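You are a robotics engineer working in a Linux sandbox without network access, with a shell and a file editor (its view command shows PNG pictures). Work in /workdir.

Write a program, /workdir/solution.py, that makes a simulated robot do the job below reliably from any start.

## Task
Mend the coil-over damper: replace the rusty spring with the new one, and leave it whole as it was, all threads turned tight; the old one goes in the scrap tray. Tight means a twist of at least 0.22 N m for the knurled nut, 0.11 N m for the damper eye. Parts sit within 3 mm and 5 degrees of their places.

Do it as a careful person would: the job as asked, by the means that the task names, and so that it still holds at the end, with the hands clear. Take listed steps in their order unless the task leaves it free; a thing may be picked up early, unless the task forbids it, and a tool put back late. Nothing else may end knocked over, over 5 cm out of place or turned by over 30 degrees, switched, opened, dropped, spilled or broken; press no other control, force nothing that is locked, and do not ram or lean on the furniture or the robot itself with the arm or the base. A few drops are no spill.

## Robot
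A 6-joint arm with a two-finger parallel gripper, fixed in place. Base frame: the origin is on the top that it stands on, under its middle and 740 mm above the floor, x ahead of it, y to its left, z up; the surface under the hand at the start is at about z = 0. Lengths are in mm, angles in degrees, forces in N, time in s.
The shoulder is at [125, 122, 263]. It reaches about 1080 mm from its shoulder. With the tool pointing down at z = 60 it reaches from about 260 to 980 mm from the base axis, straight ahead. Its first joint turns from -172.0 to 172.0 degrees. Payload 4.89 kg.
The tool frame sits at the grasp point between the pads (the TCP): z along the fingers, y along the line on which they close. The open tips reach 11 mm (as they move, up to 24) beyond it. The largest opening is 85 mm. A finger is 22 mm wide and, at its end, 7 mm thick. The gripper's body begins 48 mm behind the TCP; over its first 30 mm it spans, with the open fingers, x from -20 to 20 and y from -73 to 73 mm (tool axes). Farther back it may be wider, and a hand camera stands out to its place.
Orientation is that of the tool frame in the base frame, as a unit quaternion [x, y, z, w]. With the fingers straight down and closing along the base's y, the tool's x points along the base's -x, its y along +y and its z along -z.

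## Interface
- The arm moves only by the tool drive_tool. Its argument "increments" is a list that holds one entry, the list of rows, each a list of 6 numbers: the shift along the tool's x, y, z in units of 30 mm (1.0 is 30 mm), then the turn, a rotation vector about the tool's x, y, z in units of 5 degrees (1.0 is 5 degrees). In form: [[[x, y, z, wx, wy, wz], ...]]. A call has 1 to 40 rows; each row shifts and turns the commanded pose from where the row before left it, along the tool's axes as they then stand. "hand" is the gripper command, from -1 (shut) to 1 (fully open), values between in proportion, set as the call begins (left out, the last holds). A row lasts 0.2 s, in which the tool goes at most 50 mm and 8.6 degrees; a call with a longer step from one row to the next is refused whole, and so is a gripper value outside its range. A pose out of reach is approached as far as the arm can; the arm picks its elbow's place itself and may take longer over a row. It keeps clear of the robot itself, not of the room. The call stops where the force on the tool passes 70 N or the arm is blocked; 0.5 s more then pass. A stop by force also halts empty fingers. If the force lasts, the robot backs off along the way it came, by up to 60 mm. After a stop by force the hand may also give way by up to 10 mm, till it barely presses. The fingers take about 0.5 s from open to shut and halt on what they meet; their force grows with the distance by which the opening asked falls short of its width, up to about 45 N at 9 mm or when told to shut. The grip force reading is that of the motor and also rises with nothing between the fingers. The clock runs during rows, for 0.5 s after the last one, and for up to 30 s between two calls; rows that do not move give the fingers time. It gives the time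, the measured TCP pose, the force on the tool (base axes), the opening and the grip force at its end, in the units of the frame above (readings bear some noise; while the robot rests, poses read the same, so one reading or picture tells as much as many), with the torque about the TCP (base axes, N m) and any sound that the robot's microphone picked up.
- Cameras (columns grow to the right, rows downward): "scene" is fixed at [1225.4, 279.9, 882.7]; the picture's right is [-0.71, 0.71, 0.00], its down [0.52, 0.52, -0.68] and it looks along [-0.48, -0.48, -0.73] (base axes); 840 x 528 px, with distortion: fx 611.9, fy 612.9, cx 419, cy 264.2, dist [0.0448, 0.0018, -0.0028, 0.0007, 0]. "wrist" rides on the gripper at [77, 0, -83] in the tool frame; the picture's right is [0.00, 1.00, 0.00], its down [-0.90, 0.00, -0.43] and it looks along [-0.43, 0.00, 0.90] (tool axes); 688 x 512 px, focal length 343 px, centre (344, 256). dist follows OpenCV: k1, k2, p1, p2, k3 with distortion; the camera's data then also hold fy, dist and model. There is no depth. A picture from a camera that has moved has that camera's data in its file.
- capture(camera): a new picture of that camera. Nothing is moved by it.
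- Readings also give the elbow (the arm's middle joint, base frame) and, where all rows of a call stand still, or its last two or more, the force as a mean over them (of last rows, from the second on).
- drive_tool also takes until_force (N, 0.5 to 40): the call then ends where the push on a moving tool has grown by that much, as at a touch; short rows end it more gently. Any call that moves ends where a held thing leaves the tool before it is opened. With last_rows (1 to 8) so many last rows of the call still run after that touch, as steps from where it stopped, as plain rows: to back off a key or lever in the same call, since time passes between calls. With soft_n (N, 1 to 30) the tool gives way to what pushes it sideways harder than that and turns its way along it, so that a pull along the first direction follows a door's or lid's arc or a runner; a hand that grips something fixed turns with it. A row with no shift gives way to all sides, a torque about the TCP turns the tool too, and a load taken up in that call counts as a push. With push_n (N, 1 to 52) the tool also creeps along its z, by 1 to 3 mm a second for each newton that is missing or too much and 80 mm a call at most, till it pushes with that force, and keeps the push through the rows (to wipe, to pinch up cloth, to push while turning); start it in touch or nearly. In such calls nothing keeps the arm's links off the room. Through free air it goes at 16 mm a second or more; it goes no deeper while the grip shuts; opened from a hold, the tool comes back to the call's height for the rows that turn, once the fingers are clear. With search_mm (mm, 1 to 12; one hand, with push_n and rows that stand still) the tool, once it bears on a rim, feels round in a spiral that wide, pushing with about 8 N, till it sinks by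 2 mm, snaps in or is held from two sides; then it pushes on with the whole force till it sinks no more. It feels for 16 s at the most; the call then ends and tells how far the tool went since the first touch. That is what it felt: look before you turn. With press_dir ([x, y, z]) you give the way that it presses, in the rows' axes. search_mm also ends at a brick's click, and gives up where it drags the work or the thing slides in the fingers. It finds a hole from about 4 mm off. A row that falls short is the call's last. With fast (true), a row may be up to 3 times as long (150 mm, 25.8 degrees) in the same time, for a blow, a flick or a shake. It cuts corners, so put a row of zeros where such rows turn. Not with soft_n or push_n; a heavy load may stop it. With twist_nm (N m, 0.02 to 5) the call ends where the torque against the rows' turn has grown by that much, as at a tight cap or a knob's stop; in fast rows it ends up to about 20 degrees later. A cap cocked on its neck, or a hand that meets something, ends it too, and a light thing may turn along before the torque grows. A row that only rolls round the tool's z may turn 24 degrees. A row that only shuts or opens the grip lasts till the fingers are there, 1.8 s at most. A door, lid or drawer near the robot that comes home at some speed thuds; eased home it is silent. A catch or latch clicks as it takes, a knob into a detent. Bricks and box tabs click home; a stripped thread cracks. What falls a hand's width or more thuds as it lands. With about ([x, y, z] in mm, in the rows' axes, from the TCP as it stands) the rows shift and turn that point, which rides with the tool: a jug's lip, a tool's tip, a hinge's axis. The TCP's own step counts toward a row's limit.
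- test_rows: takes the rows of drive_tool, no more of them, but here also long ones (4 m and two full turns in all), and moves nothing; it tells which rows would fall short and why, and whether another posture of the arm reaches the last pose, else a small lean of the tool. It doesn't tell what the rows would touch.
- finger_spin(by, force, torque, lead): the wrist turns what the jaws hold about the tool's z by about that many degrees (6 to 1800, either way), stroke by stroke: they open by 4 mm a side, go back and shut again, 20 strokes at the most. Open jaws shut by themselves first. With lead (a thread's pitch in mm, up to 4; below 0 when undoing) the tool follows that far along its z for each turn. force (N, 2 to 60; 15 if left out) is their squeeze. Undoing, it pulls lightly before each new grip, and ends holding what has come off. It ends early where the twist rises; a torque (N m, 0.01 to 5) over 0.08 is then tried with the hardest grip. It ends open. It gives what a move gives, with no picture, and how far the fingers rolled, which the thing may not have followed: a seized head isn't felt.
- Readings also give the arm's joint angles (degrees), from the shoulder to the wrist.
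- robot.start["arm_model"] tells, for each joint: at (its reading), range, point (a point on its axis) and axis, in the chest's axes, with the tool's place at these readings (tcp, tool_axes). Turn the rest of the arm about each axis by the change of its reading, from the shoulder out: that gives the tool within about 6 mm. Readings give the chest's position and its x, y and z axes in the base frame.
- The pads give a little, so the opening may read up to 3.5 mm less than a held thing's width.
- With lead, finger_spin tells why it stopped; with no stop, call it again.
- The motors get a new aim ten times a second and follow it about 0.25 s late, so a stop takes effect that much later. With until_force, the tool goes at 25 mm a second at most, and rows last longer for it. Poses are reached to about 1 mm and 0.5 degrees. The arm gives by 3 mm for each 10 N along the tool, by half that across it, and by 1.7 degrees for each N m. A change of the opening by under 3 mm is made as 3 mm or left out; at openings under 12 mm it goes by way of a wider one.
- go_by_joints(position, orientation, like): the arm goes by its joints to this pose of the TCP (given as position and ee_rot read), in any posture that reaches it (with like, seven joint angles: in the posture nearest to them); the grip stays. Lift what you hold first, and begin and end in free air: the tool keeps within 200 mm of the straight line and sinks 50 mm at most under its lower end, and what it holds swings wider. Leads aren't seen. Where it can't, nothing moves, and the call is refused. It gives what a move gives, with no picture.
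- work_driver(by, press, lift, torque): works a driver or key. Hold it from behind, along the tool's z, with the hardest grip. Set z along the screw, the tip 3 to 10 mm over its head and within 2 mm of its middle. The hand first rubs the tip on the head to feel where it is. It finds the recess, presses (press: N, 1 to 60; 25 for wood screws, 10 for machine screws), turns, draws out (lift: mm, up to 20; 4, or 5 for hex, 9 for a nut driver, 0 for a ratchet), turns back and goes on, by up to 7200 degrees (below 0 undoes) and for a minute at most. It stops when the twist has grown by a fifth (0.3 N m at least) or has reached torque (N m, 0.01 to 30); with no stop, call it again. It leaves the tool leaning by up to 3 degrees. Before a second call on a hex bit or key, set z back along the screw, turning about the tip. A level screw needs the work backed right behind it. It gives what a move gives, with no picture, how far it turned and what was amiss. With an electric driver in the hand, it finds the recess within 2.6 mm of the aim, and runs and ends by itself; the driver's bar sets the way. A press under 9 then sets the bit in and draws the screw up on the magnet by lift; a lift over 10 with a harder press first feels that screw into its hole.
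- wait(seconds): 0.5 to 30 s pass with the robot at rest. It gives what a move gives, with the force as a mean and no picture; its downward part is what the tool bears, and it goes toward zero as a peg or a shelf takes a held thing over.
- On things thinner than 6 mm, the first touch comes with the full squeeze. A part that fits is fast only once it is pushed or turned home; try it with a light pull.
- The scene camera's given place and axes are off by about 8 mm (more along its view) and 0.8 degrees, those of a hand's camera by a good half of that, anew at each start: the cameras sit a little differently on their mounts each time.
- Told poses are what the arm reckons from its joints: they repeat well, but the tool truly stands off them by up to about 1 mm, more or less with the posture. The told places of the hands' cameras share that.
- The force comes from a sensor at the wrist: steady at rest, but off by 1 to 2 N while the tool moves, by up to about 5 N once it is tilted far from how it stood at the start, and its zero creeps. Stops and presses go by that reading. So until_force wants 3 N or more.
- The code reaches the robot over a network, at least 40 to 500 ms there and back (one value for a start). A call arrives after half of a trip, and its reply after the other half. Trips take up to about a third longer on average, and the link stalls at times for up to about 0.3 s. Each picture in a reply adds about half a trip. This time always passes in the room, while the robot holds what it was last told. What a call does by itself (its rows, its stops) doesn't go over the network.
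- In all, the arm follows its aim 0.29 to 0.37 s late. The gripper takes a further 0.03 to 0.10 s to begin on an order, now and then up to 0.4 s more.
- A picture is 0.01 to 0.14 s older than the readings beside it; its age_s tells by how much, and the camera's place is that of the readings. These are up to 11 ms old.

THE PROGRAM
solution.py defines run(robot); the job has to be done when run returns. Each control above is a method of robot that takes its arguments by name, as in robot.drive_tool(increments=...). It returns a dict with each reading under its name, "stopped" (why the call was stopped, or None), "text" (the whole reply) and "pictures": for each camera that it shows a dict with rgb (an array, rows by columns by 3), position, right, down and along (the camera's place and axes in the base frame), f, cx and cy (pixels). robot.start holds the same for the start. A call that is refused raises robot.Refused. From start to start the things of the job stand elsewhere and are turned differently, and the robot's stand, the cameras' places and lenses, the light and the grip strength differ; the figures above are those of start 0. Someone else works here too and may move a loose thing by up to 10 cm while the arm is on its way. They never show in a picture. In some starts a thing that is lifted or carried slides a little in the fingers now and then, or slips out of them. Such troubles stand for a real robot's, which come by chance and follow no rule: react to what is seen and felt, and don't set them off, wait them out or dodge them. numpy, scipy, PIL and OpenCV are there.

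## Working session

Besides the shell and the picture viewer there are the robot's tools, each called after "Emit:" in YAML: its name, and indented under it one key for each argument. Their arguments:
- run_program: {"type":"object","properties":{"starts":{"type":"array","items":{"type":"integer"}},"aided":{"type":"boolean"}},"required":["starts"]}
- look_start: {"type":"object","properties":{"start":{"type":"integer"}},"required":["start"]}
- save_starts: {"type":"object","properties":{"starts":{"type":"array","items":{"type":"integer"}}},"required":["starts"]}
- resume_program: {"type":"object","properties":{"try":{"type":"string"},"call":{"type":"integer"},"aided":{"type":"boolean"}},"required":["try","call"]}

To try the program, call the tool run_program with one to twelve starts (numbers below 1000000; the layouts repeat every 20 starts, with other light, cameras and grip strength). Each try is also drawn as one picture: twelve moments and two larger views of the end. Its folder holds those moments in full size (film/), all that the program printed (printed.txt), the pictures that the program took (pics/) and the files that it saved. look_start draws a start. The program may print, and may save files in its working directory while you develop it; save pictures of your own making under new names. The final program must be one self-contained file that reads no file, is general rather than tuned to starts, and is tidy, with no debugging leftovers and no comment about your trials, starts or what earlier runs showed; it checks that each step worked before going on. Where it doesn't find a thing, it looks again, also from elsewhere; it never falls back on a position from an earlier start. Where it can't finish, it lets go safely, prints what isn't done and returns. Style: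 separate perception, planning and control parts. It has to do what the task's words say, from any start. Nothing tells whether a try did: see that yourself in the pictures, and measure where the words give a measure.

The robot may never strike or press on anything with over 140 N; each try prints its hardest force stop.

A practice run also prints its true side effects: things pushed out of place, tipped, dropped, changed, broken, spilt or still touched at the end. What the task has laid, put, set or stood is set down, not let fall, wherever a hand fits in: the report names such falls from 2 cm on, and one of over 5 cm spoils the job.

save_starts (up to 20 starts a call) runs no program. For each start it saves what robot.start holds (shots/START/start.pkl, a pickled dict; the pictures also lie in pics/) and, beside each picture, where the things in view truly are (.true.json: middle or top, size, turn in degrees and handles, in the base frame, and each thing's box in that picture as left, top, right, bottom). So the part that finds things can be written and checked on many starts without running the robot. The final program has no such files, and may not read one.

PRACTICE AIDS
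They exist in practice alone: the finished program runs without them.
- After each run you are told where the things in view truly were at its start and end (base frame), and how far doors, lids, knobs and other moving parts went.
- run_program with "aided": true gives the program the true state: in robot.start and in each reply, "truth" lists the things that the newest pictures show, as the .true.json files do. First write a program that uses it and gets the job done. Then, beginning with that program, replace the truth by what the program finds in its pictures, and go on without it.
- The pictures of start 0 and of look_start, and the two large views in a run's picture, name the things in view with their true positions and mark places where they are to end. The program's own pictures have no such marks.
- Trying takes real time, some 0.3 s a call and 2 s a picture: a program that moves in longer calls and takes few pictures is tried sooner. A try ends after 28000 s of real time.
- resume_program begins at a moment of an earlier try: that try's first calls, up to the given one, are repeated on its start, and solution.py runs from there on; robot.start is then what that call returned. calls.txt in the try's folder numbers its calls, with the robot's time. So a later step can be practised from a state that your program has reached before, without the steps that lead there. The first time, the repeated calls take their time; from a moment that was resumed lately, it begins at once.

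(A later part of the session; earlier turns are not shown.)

View /workdir/pics/m_scene0.png

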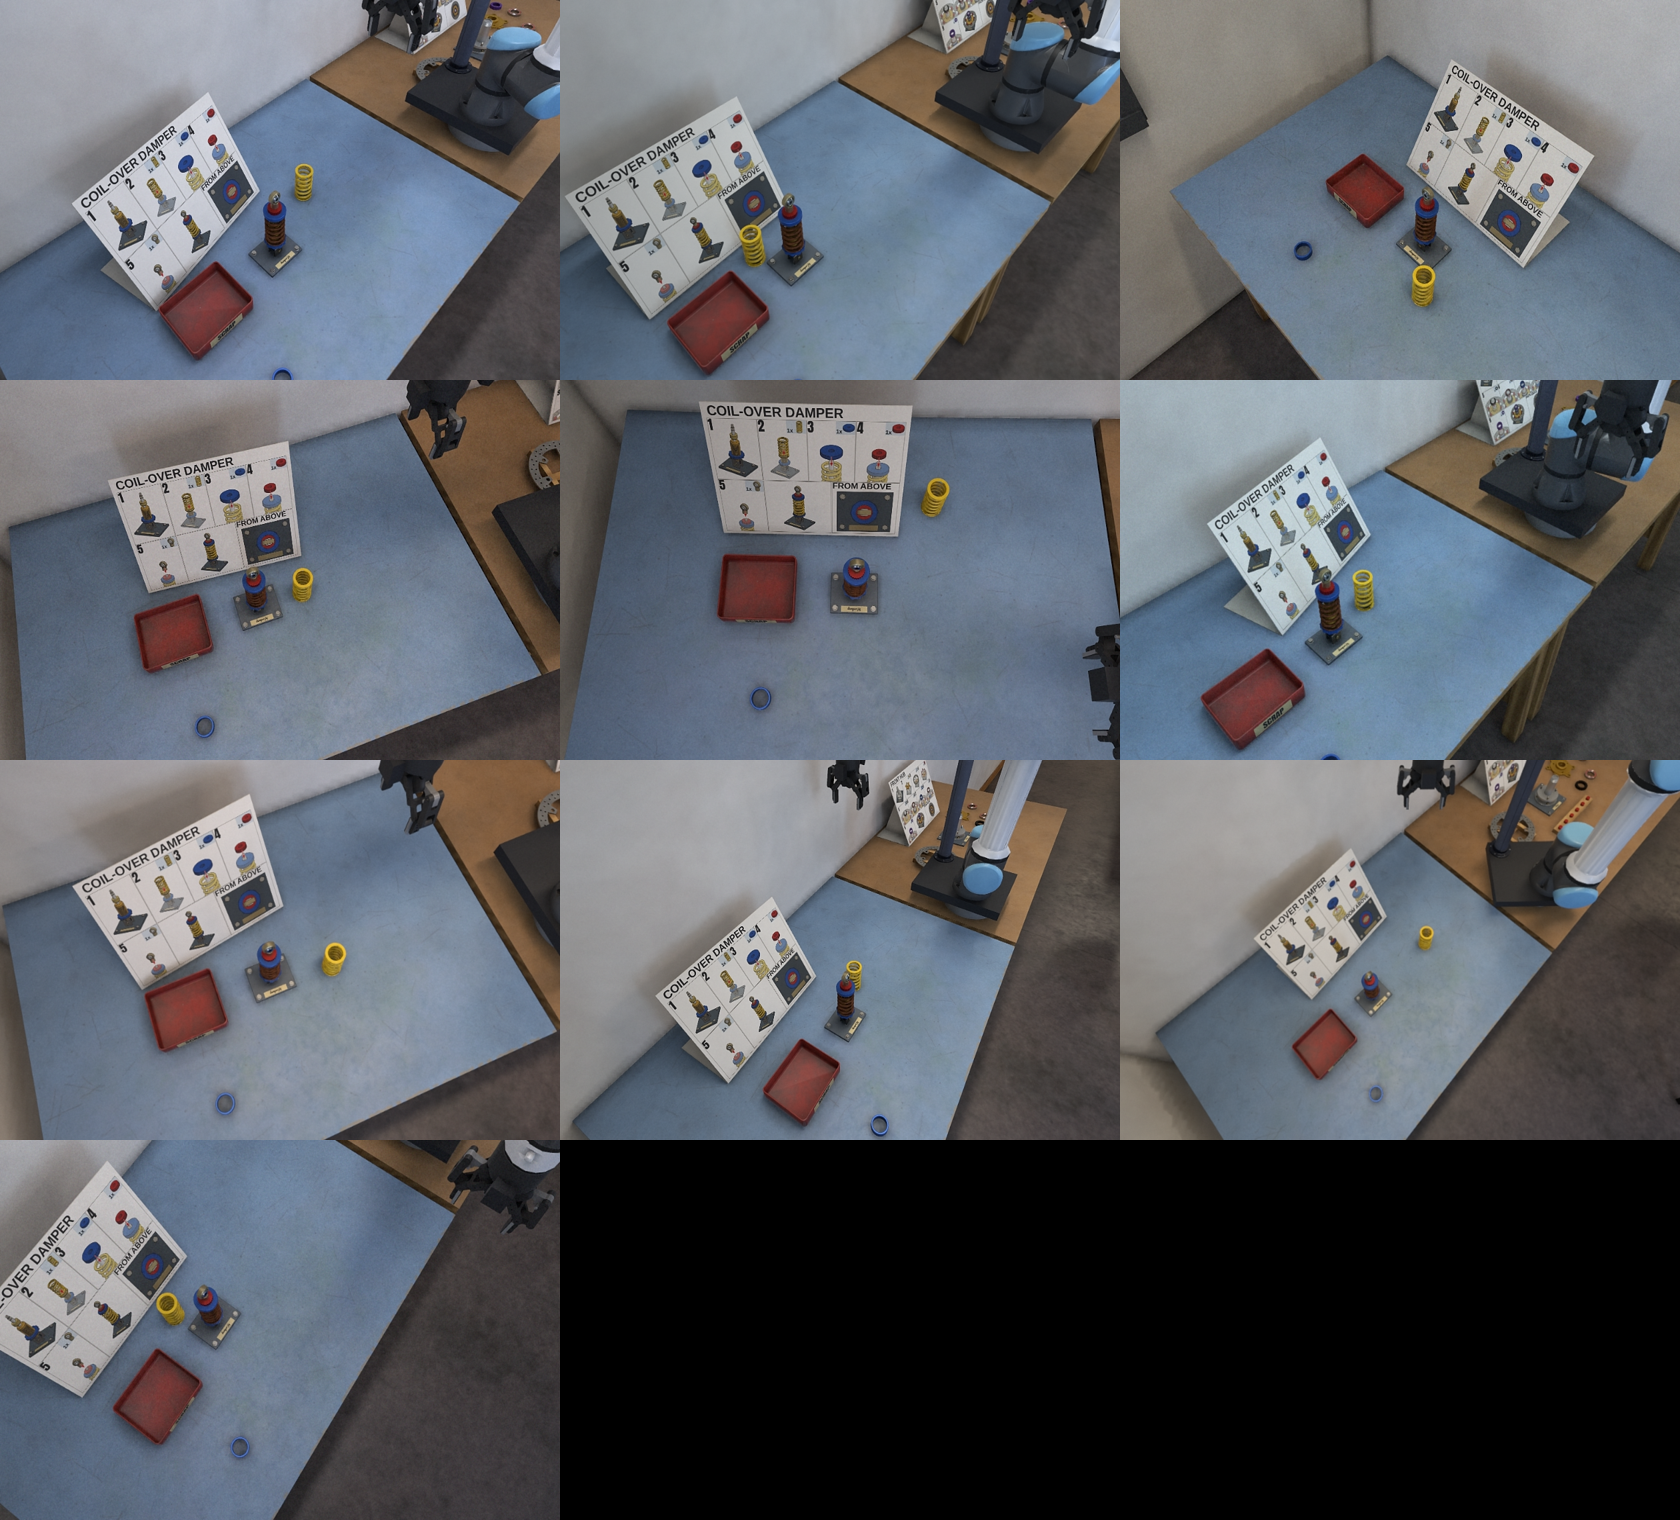

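View /workdir/pics/m_scene1.png

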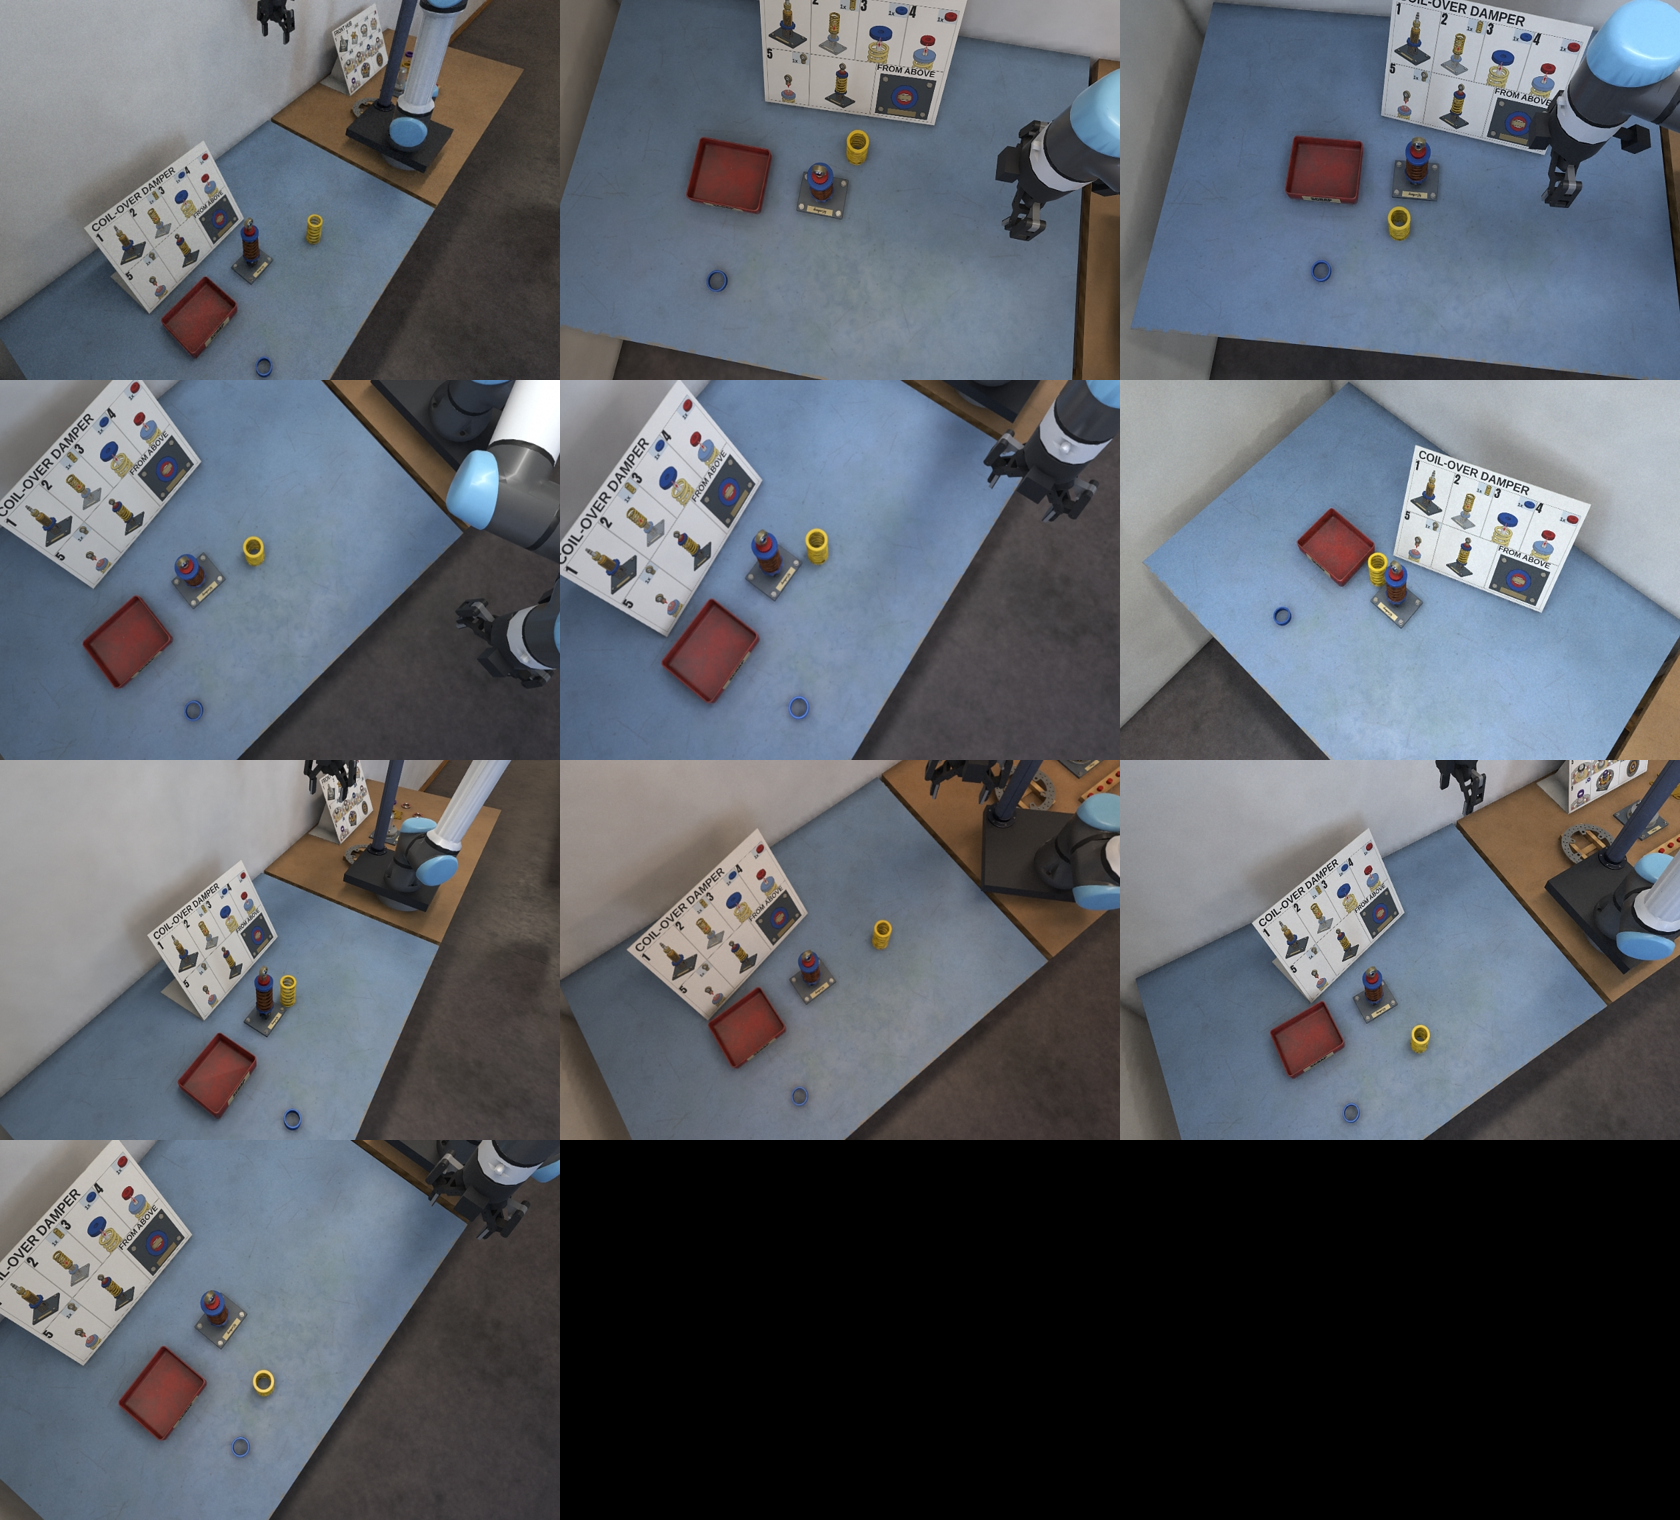

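View /workdir/pics/m_wrist0.png

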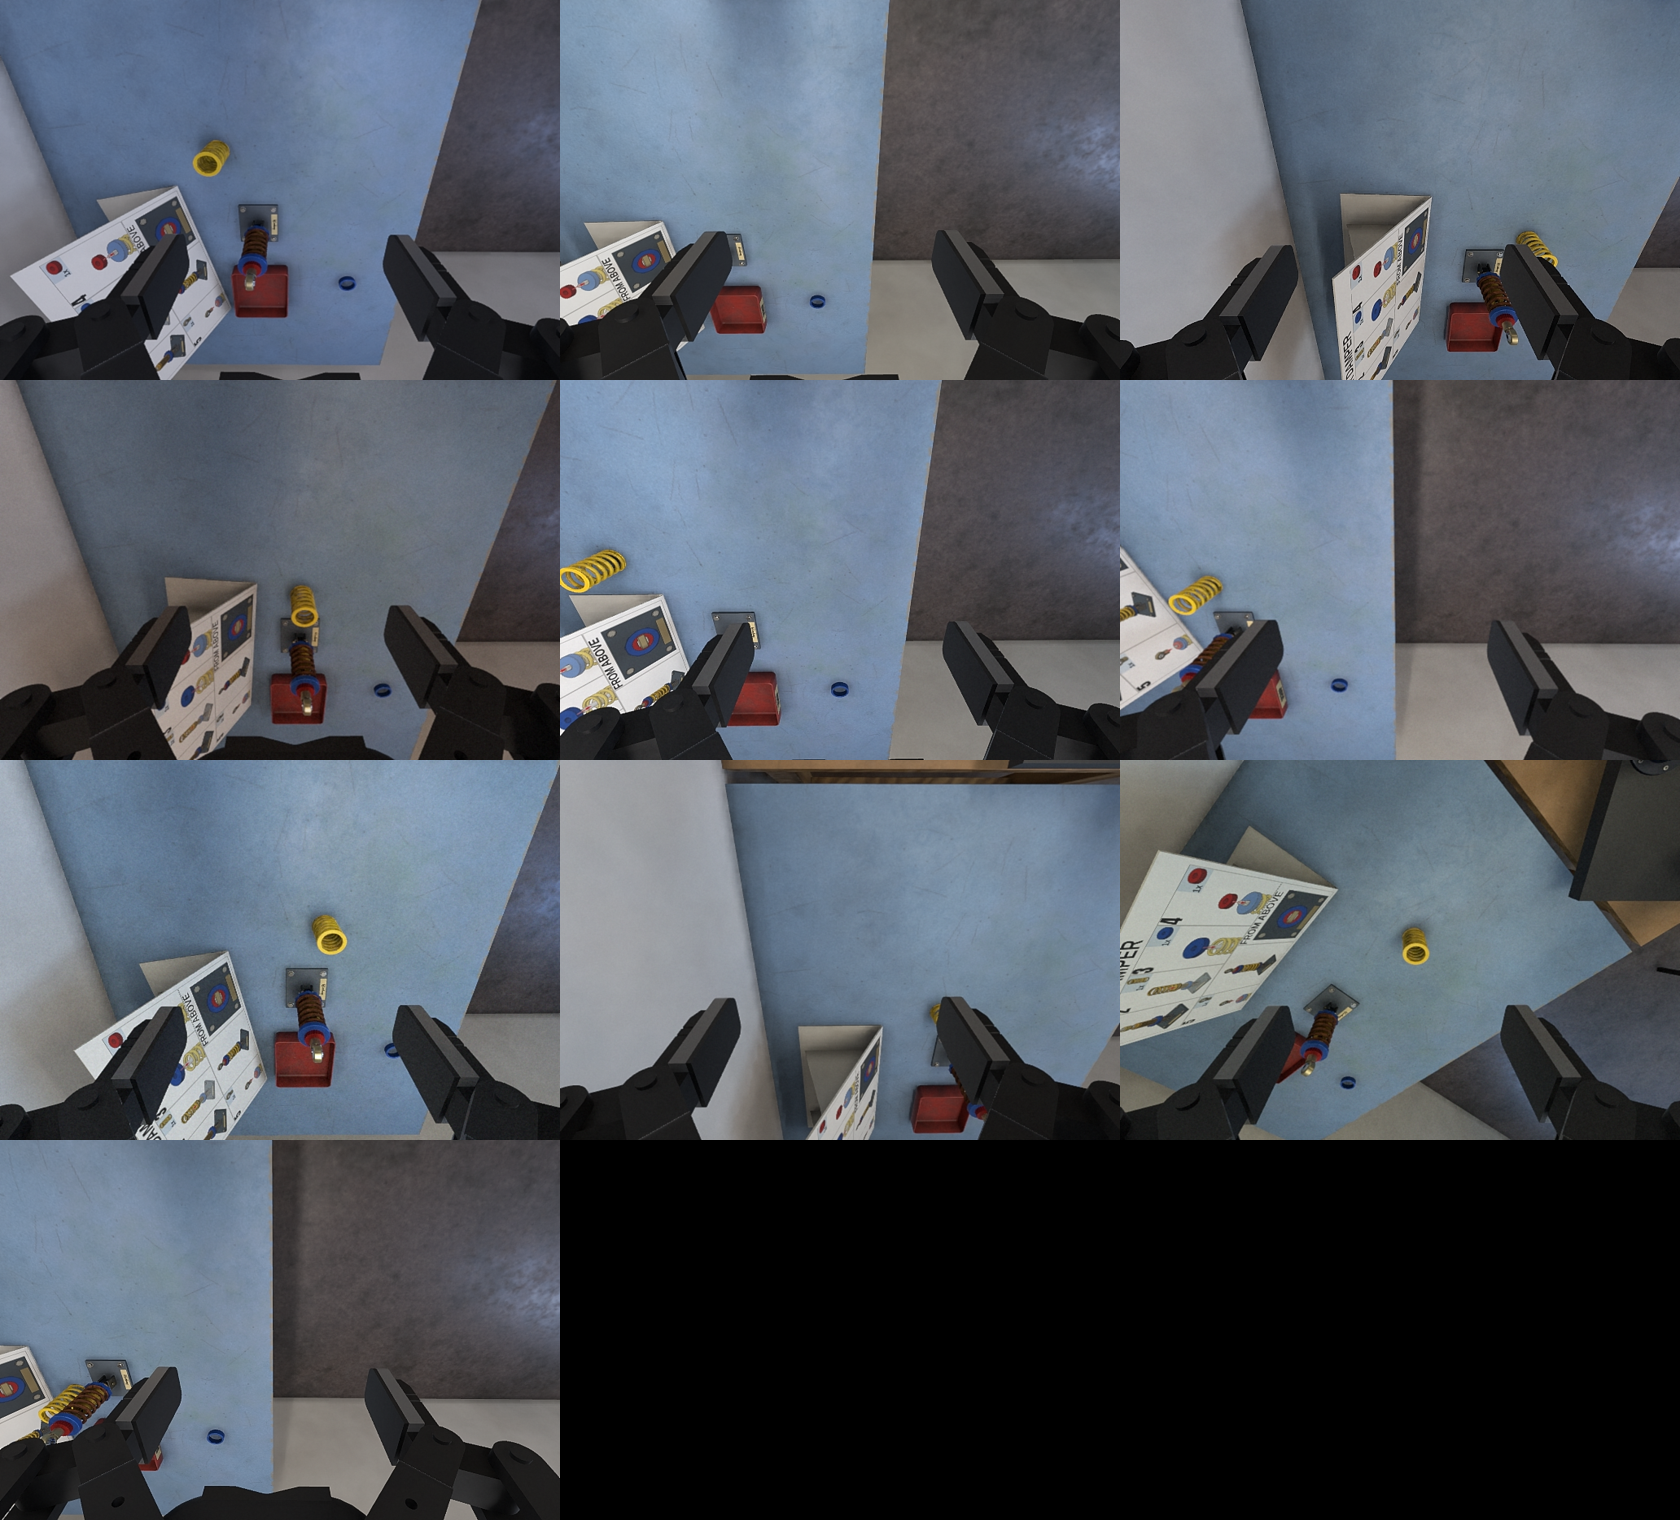

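View /workdir/pics/m_wrist1.png

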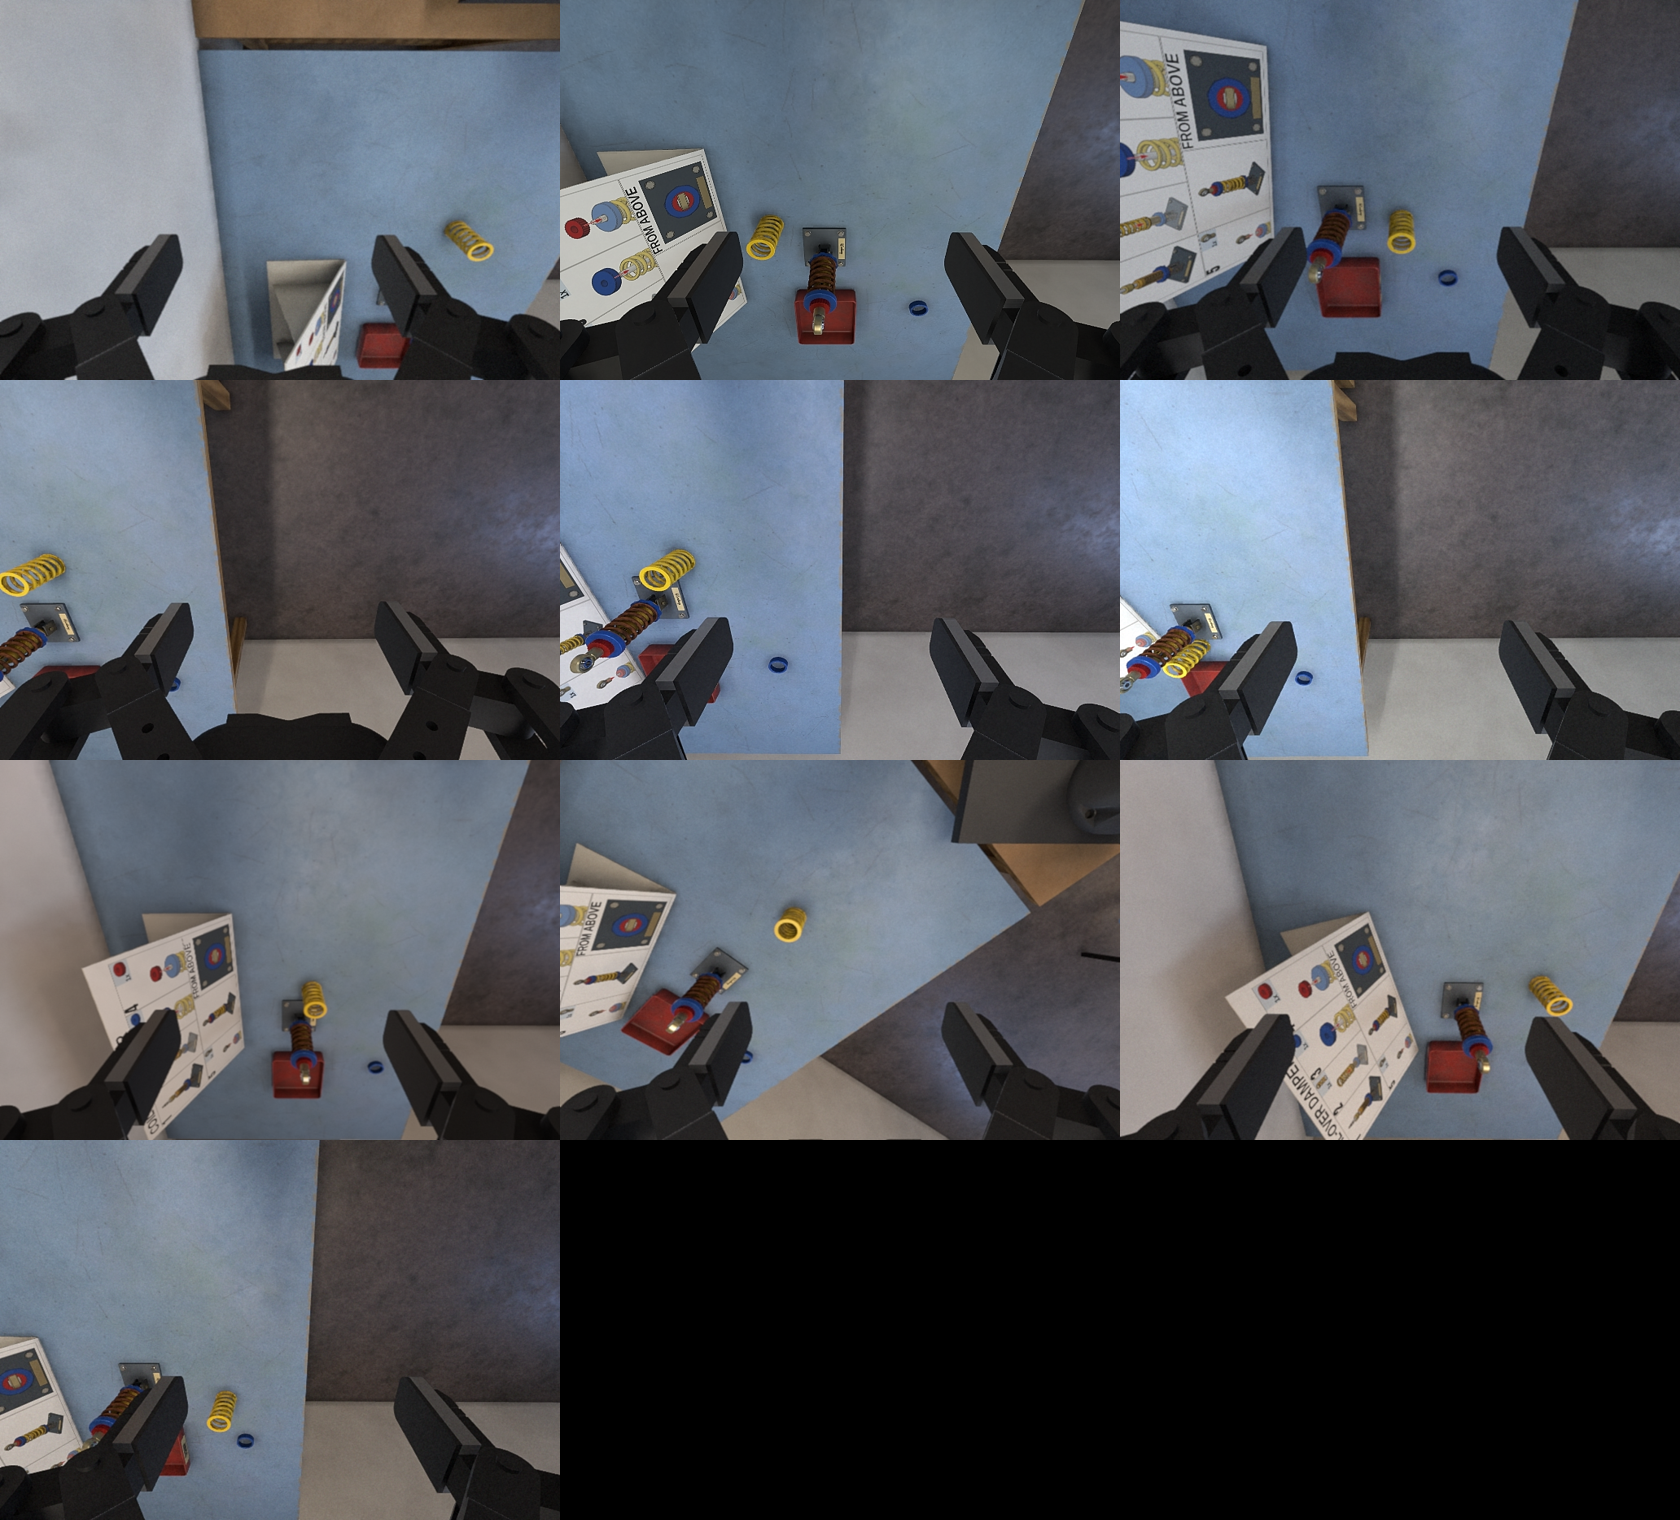

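```bash
mkdir -p /workdir/dev; cd /workdir; cat > dev/lib0.py <<'EOF'
import numpy as np, pickle, math
from scipy.spatial.transform import Rotation as Rot
from PIL import Image

def down(yaw=0.0, pitch=0.0):
    """tool down; yaw about base z; pitch>0 leans the fingers forward"""
    R0 = np.diag([-1.0, 1.0, -1.0])
    return Rot.from_euler('z', yaw, degrees=True).as_matrix() @ Rot.from_euler('y', -pitch, degrees=True).as_matrix() @ R0

class Arm:
    def __init__(s, robot):
        s.r = robot; s.last = robot.start; s.n = 0
    @property
    def p(s): return np.array(s.last['position'], float)
    @property
    def R(s): return Rot.from_quat(s.last['ee_rot']).as_matrix()
    def show(s, tag=''):
        l = s.last
        e = Rot.from_matrix(s.R @ np.diag([-1.0,1,-1])).as_euler('xyz', degrees=True)
        extra = [x for x in l['text'].split('\n') if not any(x.startswith(k) for k in ('time_s','position','ee_rot','wrist_force','ft_torque','finger_gap','grasp_force','joint angles','elbow','chest','truth'))]
        print(f"[{tag}] t={l['time_s']} p={l['position']} e={np.round(e,1).tolist()} F={l['wrist_force']} T={l['ft_torque']} gap={l['finger_gap']} gf={l['grasp_force']} st={l['stopped']} {extra}")
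    def call(s, name, tag='', **k):
        s.last = getattr(s.r, name)(**k); s.show(tag or name); return s.last
    def rows(s, p, R=None, step=40, turn=8):
        R0 = s.R; R = R0 if R is None else R
        d = np.array(p, float) - s.p
        rv = Rot.from_matrix(R0.T @ R).as_rotvec()
        n = max(1, math.ceil(np.linalg.norm(d)/step), math.ceil(np.degrees(np.linalg.norm(rv))/turn))
        out = []
        for i in range(n):
            Ri = R0 @ Rot.from_rotvec(rv*i/n).as_matrix()
            out.append([*(Ri.T @ d / n / 30), *(np.degrees(rv)/n/5)])
        return [[float(x) for x in r] for r in out]
    def go(s, p, R=None, step=40, turn=8, tag='go', still=0, **k):
        rows = s.rows(p, R, step, turn) + [[0.0]*6]*still
        for i in range(0, len(rows), 40):
            s.call('drive_tool', tag, increments=[rows[i:i+40]], **k)
        return s.last
    def hand(s, gap, n=3, tag='hand'):
        return s.call('drive_tool', tag, increments=[[[0.0]*6]*n], hand=float(np.clip(gap/42.5-1,-1,1)))
    def snap(s, name, cam='wrist'):
        r = s.r.capture(camera=cam)
        pic = r['pictures'][cam]
        Image.fromarray(pic['rgb']).save(f'{name}.png')
        pickle.dump({'pic': pic, 'position': r.get('position', s.last['position']), 'ee_rot': r.get('ee_rot', s.last['ee_rot']), 'truth': r.get('truth')}, open(f'{name}.pkl', 'wb'))
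        s.cap = r
        return pic
def truth(r):
    t = r.get('truth')
    return {x['name']: x for x in t} if t else {}
EOF
cat > dev/e1.py <<'EOF'
def run(robot):
    a = Arm(robot)
    print(robot.start['truth'])
    T = truth(robot.start)
    c = np.array(T['damper eye']['centre'], float)
    a.go([c[0], c[1], 330], down(0))
    print(a.last.keys(), a.last['text'], a.last['pictures'].keys())
    a.snap('a0')
    print(a.cap.keys(), a.cap['text'])
    a.go([c[0], c[1], 250], down(0)); a.snap('a1')
    a.go([c[0]-30, c[1], 240], down(0)); a.snap('a2')
    a.go([c[0]-50, c[1], 220], down(0, 40)); a.snap('a3')
    a.go([c[0]-70, c[1], 190], down(0, 55)); a.snap('a4')
    a.go([c[0]-70, c[1]+60, 300], down(0, 0))
    a.go([c[0], c[1]+70, 200], down(-90, 50)); a.snap('a5')
    a.go([c[0], c[1]+70, 300], down(-90, 30)); a.snap('a6')
    a.go([c[0], c[1]-80, 300], down(-90, 30)); a.snap('a7')
    a.go([c[0]+80, c[1]-110, 260], down(-90, 30)); a.snap('a8')
    a.go([c[0]-40, c[1]-110, 260], down(-90, 30)); a.snap('a9')
EOF
cat dev/lib0.py dev/e1.py > solution.py
```

```text
(no output)
```

Emit:
run_program:
  starts: [0]
  aided: true

```text
start 0: the program ran to its end; ended at 23 s after 21 calls; force stops 0; side effects: none; picture: runs/002_start0/film.png
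truly, at the start (base frame, mm): new spring middle [620.0, -234.0, 45.0], turned -122.0 degrees; spring retainer middle [810.0, -155.0, 154.0], turned 180.0 degrees; knurled nut middle [810.0, -155.0, 167.0], turned -180.0 degrees; damper eye middle [810.0, -155.0, 194.0], turned 180.0 degrees; rusty spring middle [810.0, -155.0, 107.0], turned 180.0 degrees; scrap tray top [1030.0, -155.0, 4.0], turned 180.0 degrees
truly, at the end (base frame, mm): new spring middle [620.0, -234.0, 45.0], turned -122.0 degrees; spring retainer middle [810.0, -155.0, 154.0], turned 180.0 degrees; knurled nut middle [810.0, -155.0, 167.0], turned -180.0 degrees; damper eye middle [810.0, -155.0, 194.0], turned 180.0 degrees; rusty spring middle [810.0, -155.0, 107.0], turned 180.0 degrees; scrap tray top [1030.0, -155.0, 4.0], turned 180.0 degrees; leaflet middle [929.0, -379.0, 133.0], turned -168.0 degrees; scrap tray middle [1030.0, -155.0, 20.0], turned 180.0 degrees
er_gap', 'grasp_force', 'joint angles', 'elbow', "joints allow a turn about the tool's z of", 'chest position', 'chest axes', 'truth', 'pictures']) time_s: 2.3
position: [810.0, -154.8, 329.7]
ee_rot: [0.0, 1.0, 0.0, -0.002]
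wrist_force: [-0.9, 0.7, -0.6]
ft_torque: [-0.1, -0.13, 0.01]
finger_gap: 85.2
grasp_force: 0.0
joint angles: [-21.7, 38.3, 0.0, 55.2, 93.4, 90.0, -21.8]
elbow: [307.0, -91.1, 595.9]
joints allow a turn about the tool's z of: [190.0, -150.0]
chest position: [-0.1, -0.0, 262.9]
chest axes: [[1.0, 0.0, 0.0], [0.0, 1.0, 0.0], [0.0, 0.0, 1.0]] dict_keys([])
dict_keys(['stopped', 'text', 'taken', 'truth', 'pictures']) taken
[go] t=3.7 p=[810.3, -154.8, 250.0] e=[0.0, 0.0, 0.0] F=[-0.5, -0.1, -0.3] T=[0.02, -0.08, 0.0] gap=85.2 gf=0.1 st=None ["joints allow a turn about the tool's z of: [190.0, -150.0]"]
[go] t=5.0 p=[779.8, -155.3, 240.3] e=[0.0, -0.1, 0.0] F=[1.3, 0.1, -1.0] T=[0.01, 0.19, 0.02] gap=85.2 gf=0.0 st=None ["joints allow a turn about the tool's z of: [190.0, -150.0]"]
[go] t=7.0 p=[760.6, -154.3, 219.9] e=[-0.1, -39.9, 0.1] F=[-0.4, -1.3, 0.9] T=[0.1, 0.1, 0.11] gap=85.2 gf=0.0 st=None ["joints allow a turn about the tool's z of: [190.0, -150.0]"]
[go] t=8.4 p=[739.8, -155.3, 190.7] e=[0.2, -55.3, -0.4] F=[-0.8, -1.8, 0.4] T=[0.08, 0.09, 0.2] gap=85.2 gf=0.1 st=None ["joints allow a turn about the tool's z of: [190.0, -150.0]"]
[go] t=11.7 p=[740.0, -95.4, 298.9] e=[-0.1, 0.0, 0.1] F=[-0.5, 0.2, -0.6] T=[-0.03, -0.07, 0.0] gap=85.2 gf=0.1 st=None ["joints allow a turn about the tool's z of: [190.0, -150.0]"]
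[go] t=15.9 p=[809.7, -85.0, 200.4] e=[0.1, -49.7, -89.8] F=[1.1, -4.0, -0.2] T=[0.38, 0.1, -0.16] gap=85.2 gf=0.0 st=None ["joints allow a turn about the tool's z of: [90.0, -260.0]"]
[go] t=17.5 p=[810.0, -84.4, 300.3] e=[0.0, -30.2, -90.1] F=[-0.2, -2.3, -1.3] T=[0.2, -0.03, -0.04] gap=85.2 gf=0.2 st=None ["joints allow a turn about the tool's z of: [90.0, -250.0]"]
[go] t=19.3 p=[809.5, -235.0, 299.3] e=[0.0, -30.0, -90.1] F=[0.7, -1.6, 0.1] T=[0.23, 0.09, -0.11] gap=85.2 gf=0.0 st=None ["joints allow a turn about the tool's z of: [100.0, -240.0]"]
[go] t=20.9 p=[889.8, -264.6, 260.2] e=[-0.0, -30.1, -90.2] F=[1.0, -2.5, -0.1] T=[0.32, 0.12, -0.1] gap=85.2 gf=0.0 st=None ["joints allow a turn about the tool's z of: [100.0, -240.0]"]
[go] t=22.5 p=[769.7, -265.6, 260.1] e=[-0.0, -29.8, -89.9] F=[1.3, -2.0, -0.4] T=[0.25, 0.14, -0.12] gap=85.2 gf=0.1 st=None ["joints allow a turn about the tool's z of: [110.0, -240.0]"]
```

```bash
cd /workdir; ls -R runs/002_start0 | head -60; cat runs/002_start0/calls.txt | cut -c1-200| head -5; cat > dev/mont.py <<'EOF'
import sys
from PIL import Image
def mont(files, out, cols=3, scale=1.0):
    ims=[Image.open(f).convert('RGB') for f in files]
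    w,h=ims[0].size; w=int(w*scale); h=int(h*scale)
    W=Image.new('RGB',(w*cols,h*((len(ims)+cols-1)//cols)))
    for i,im in enumerate(ims): W.paste(im.resize((w,h),Image.LANCZOS),((i%cols)*w,(i//cols)*h))
    W.save(out)
if __name__=='__main__':
    mont(sys.argv[4:], sys.argv[1], int(sys.argv[2]), float(sys.argv[3]))
EOF
python3 dev/mont.py pics/m.png 2 1 runs/002_start0/a[0-5].png; python3 dev/mont.py pics/m2.png 2 1 runs/002_start0/a[6-9].png
```

```text
runs/002_start0:
a0.pkl
a0.png
a1.pkl
a1.png
a2.pkl
a2.png
a3.pkl
a3.png
a4.pkl
a4.png
a5.pkl
a5.png
a6.pkl
a6.png
a7.pkl
a7.png
a8.pkl
a8.png
a9.pkl
a9.png
calls.txt
film
film.png
pics
printed.txt
solution.py

runs/002_start0/film:
00_0s.png
01_0s.png
02_5s.png
03_5s.png
04_12s.png
05_12s.png
06_17s.png
07_17s.png
08_23s.png
09_23s.png
10_23s.png
11_23s.png

runs/002_start0/pics:
000_scene.json
000_scene.png
000_wrist.json
000_wrist.png
002_wrist.json
002_wrist.png
004_wrist.json
004_wrist.png
007_wrist.json
007_wrist.png
009_wrist.json
009_wrist.png
011_wrist.json
011_wrist.png
015_wrist.json
015_wrist.png
018_wrist.json
1 2.3 s drive_tool
2 2.4 s capture
3 3.7 s drive_tool
4 3.8 s capture
5 5.0 s drive_tool
```

View /workdir/pics/m.png

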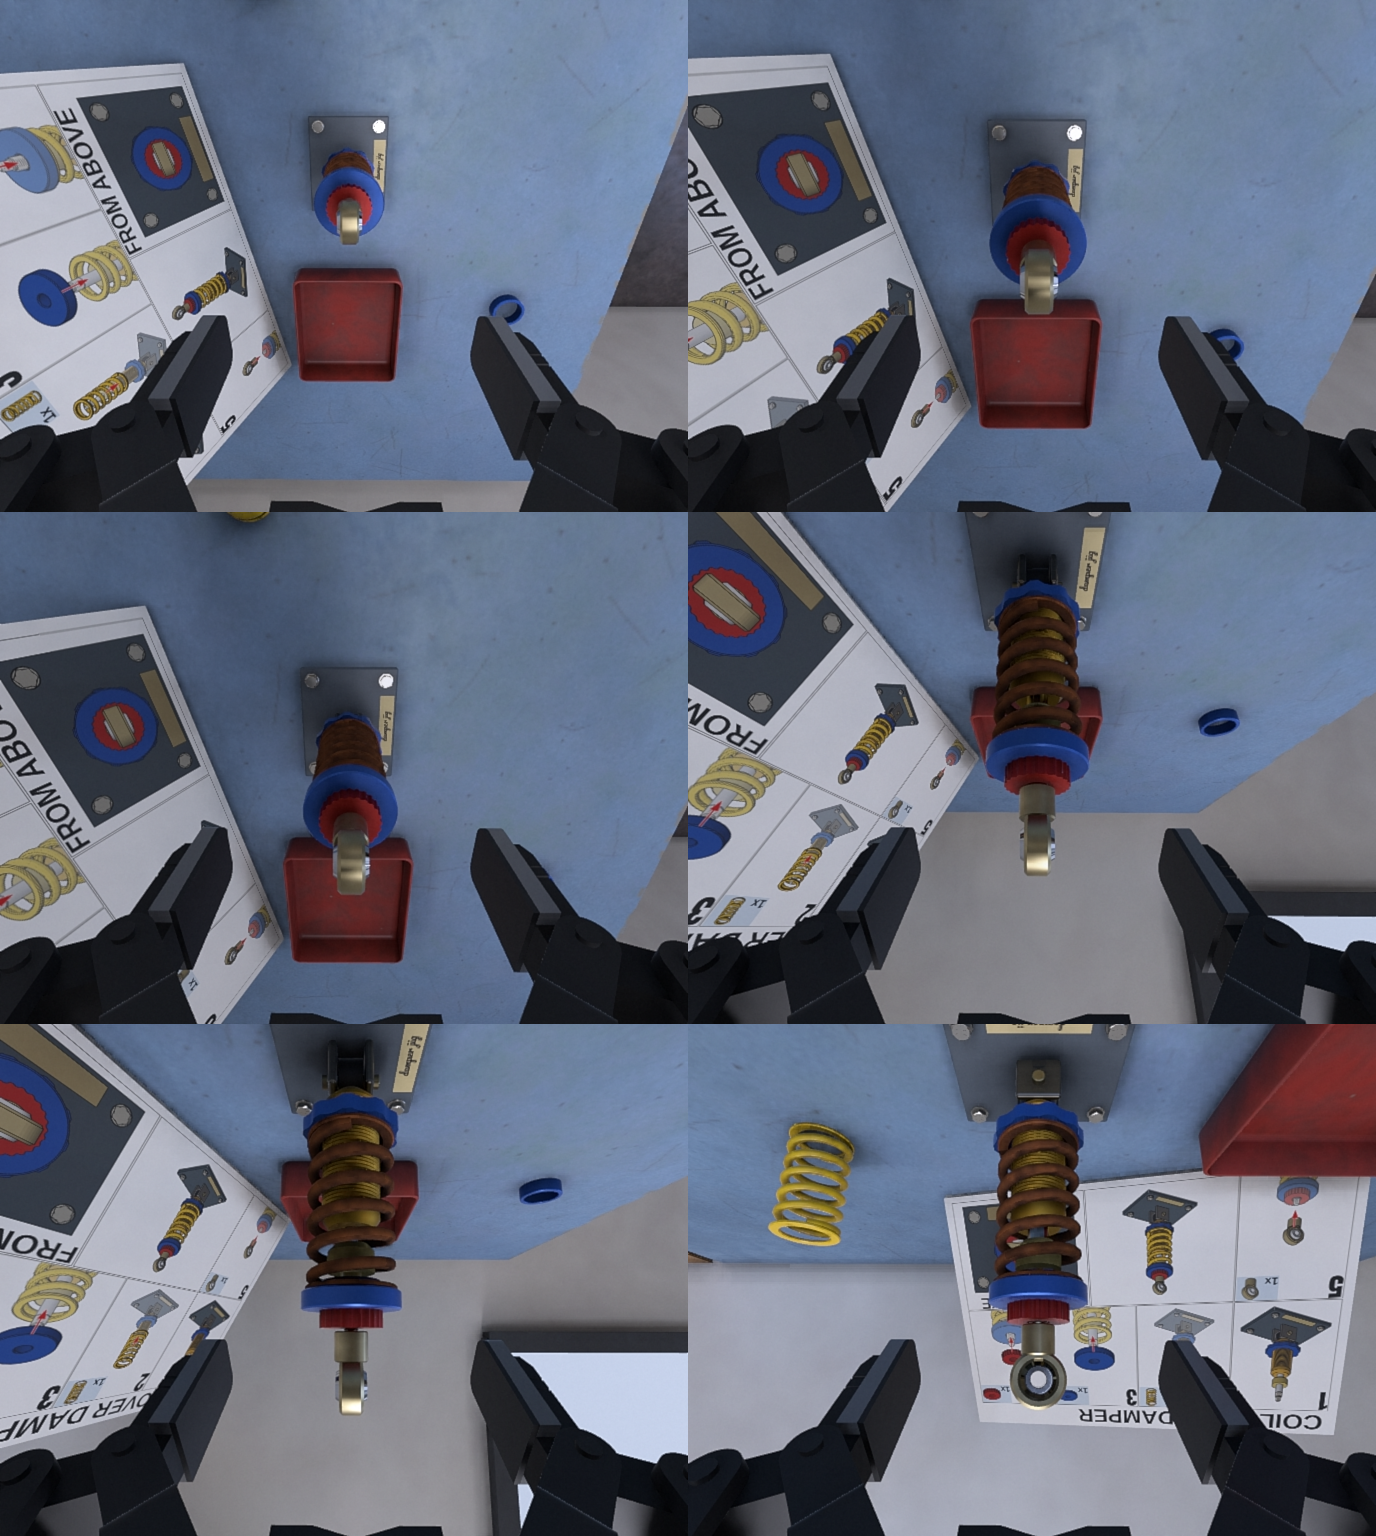

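View /workdir/pics/m2.png

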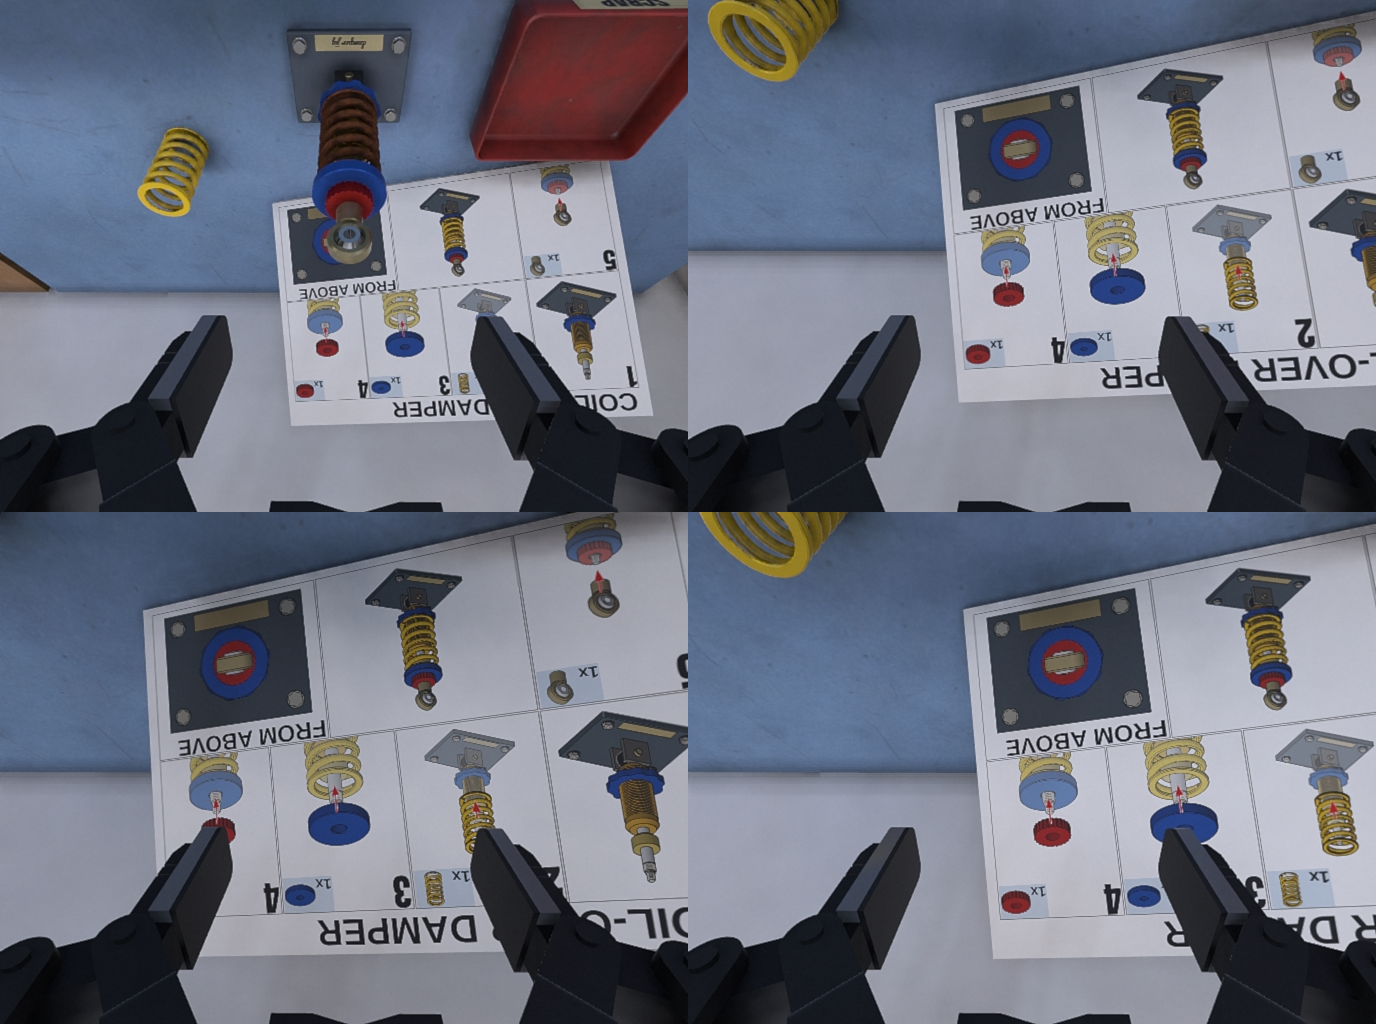

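```bash
cd /workdir; cat > dev/rect.py <<'EOF'
import numpy as np, cv2, pickle, sys
def proj(pic,P):
    P=np.asarray(P,float); d=P-np.array(pic['position'])
    x=d@np.array(pic['right']); y=d@np.array(pic['down']); z=d@np.array(pic['along'])
    return np.stack([pic['cx']+pic['f']*x/z, pic['cy']+pic['f']*y/z],-1)
def side(pic,c,z0,z1,w=40,s=6):
    c=np.array([c[0],c[1],0.]); d=c-np.array(pic['position']); d[2]=0; d/=np.linalg.norm(d)
    r=np.array([d[1],-d[0],0])
    U,Z=np.meshgrid(np.arange(-w,w,1/s),np.arange(z1,z0,-1/s))
    P=c+U[...,None]*r+Z[...,None]*np.array([0,0,1.])
    uv=proj(pic,P).astype(np.float32)
    im=cv2.remap(pic['rgb'],uv[...,0],uv[...,1],cv2.INTER_CUBIC)
    im=np.clip(im.astype(float)*1.4,0,255).astype(np.uint8)
    for z in range(int(np.ceil(z0/10)*10),int(z1),10):
        y=int((z1-z)*s); cv2.line(im,(0,y),(25,y),(255,255,255),1); cv2.putText(im,str(z),(27,y+4),0,0.4,(255,255,255),1)
    for u in range(-w,w,5):
        x=int((u+w)*s); cv2.line(im,(x,0),(x,16 if u%10==0 else 8),(255,255,255),1)
    return im
if __name__=='__main__':
    out=sys.argv[1]; cx,cy,z0,z1,s=map(float,sys.argv[2:7])
    ims=[side(pickle.load(open(f,'rb'))['pic'],(cx,cy),z0,z1,s=s) for f in sys.argv[7:]]
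    cv2.imwrite(out,np.hstack(ims)[...,::-1])
EOF
python3 dev/rect.py pics/m.png 810 -155 110 230 7 runs/002_start0/a4.pkl runs/002_start0/a5.pkl
```

```text
(no output)
```

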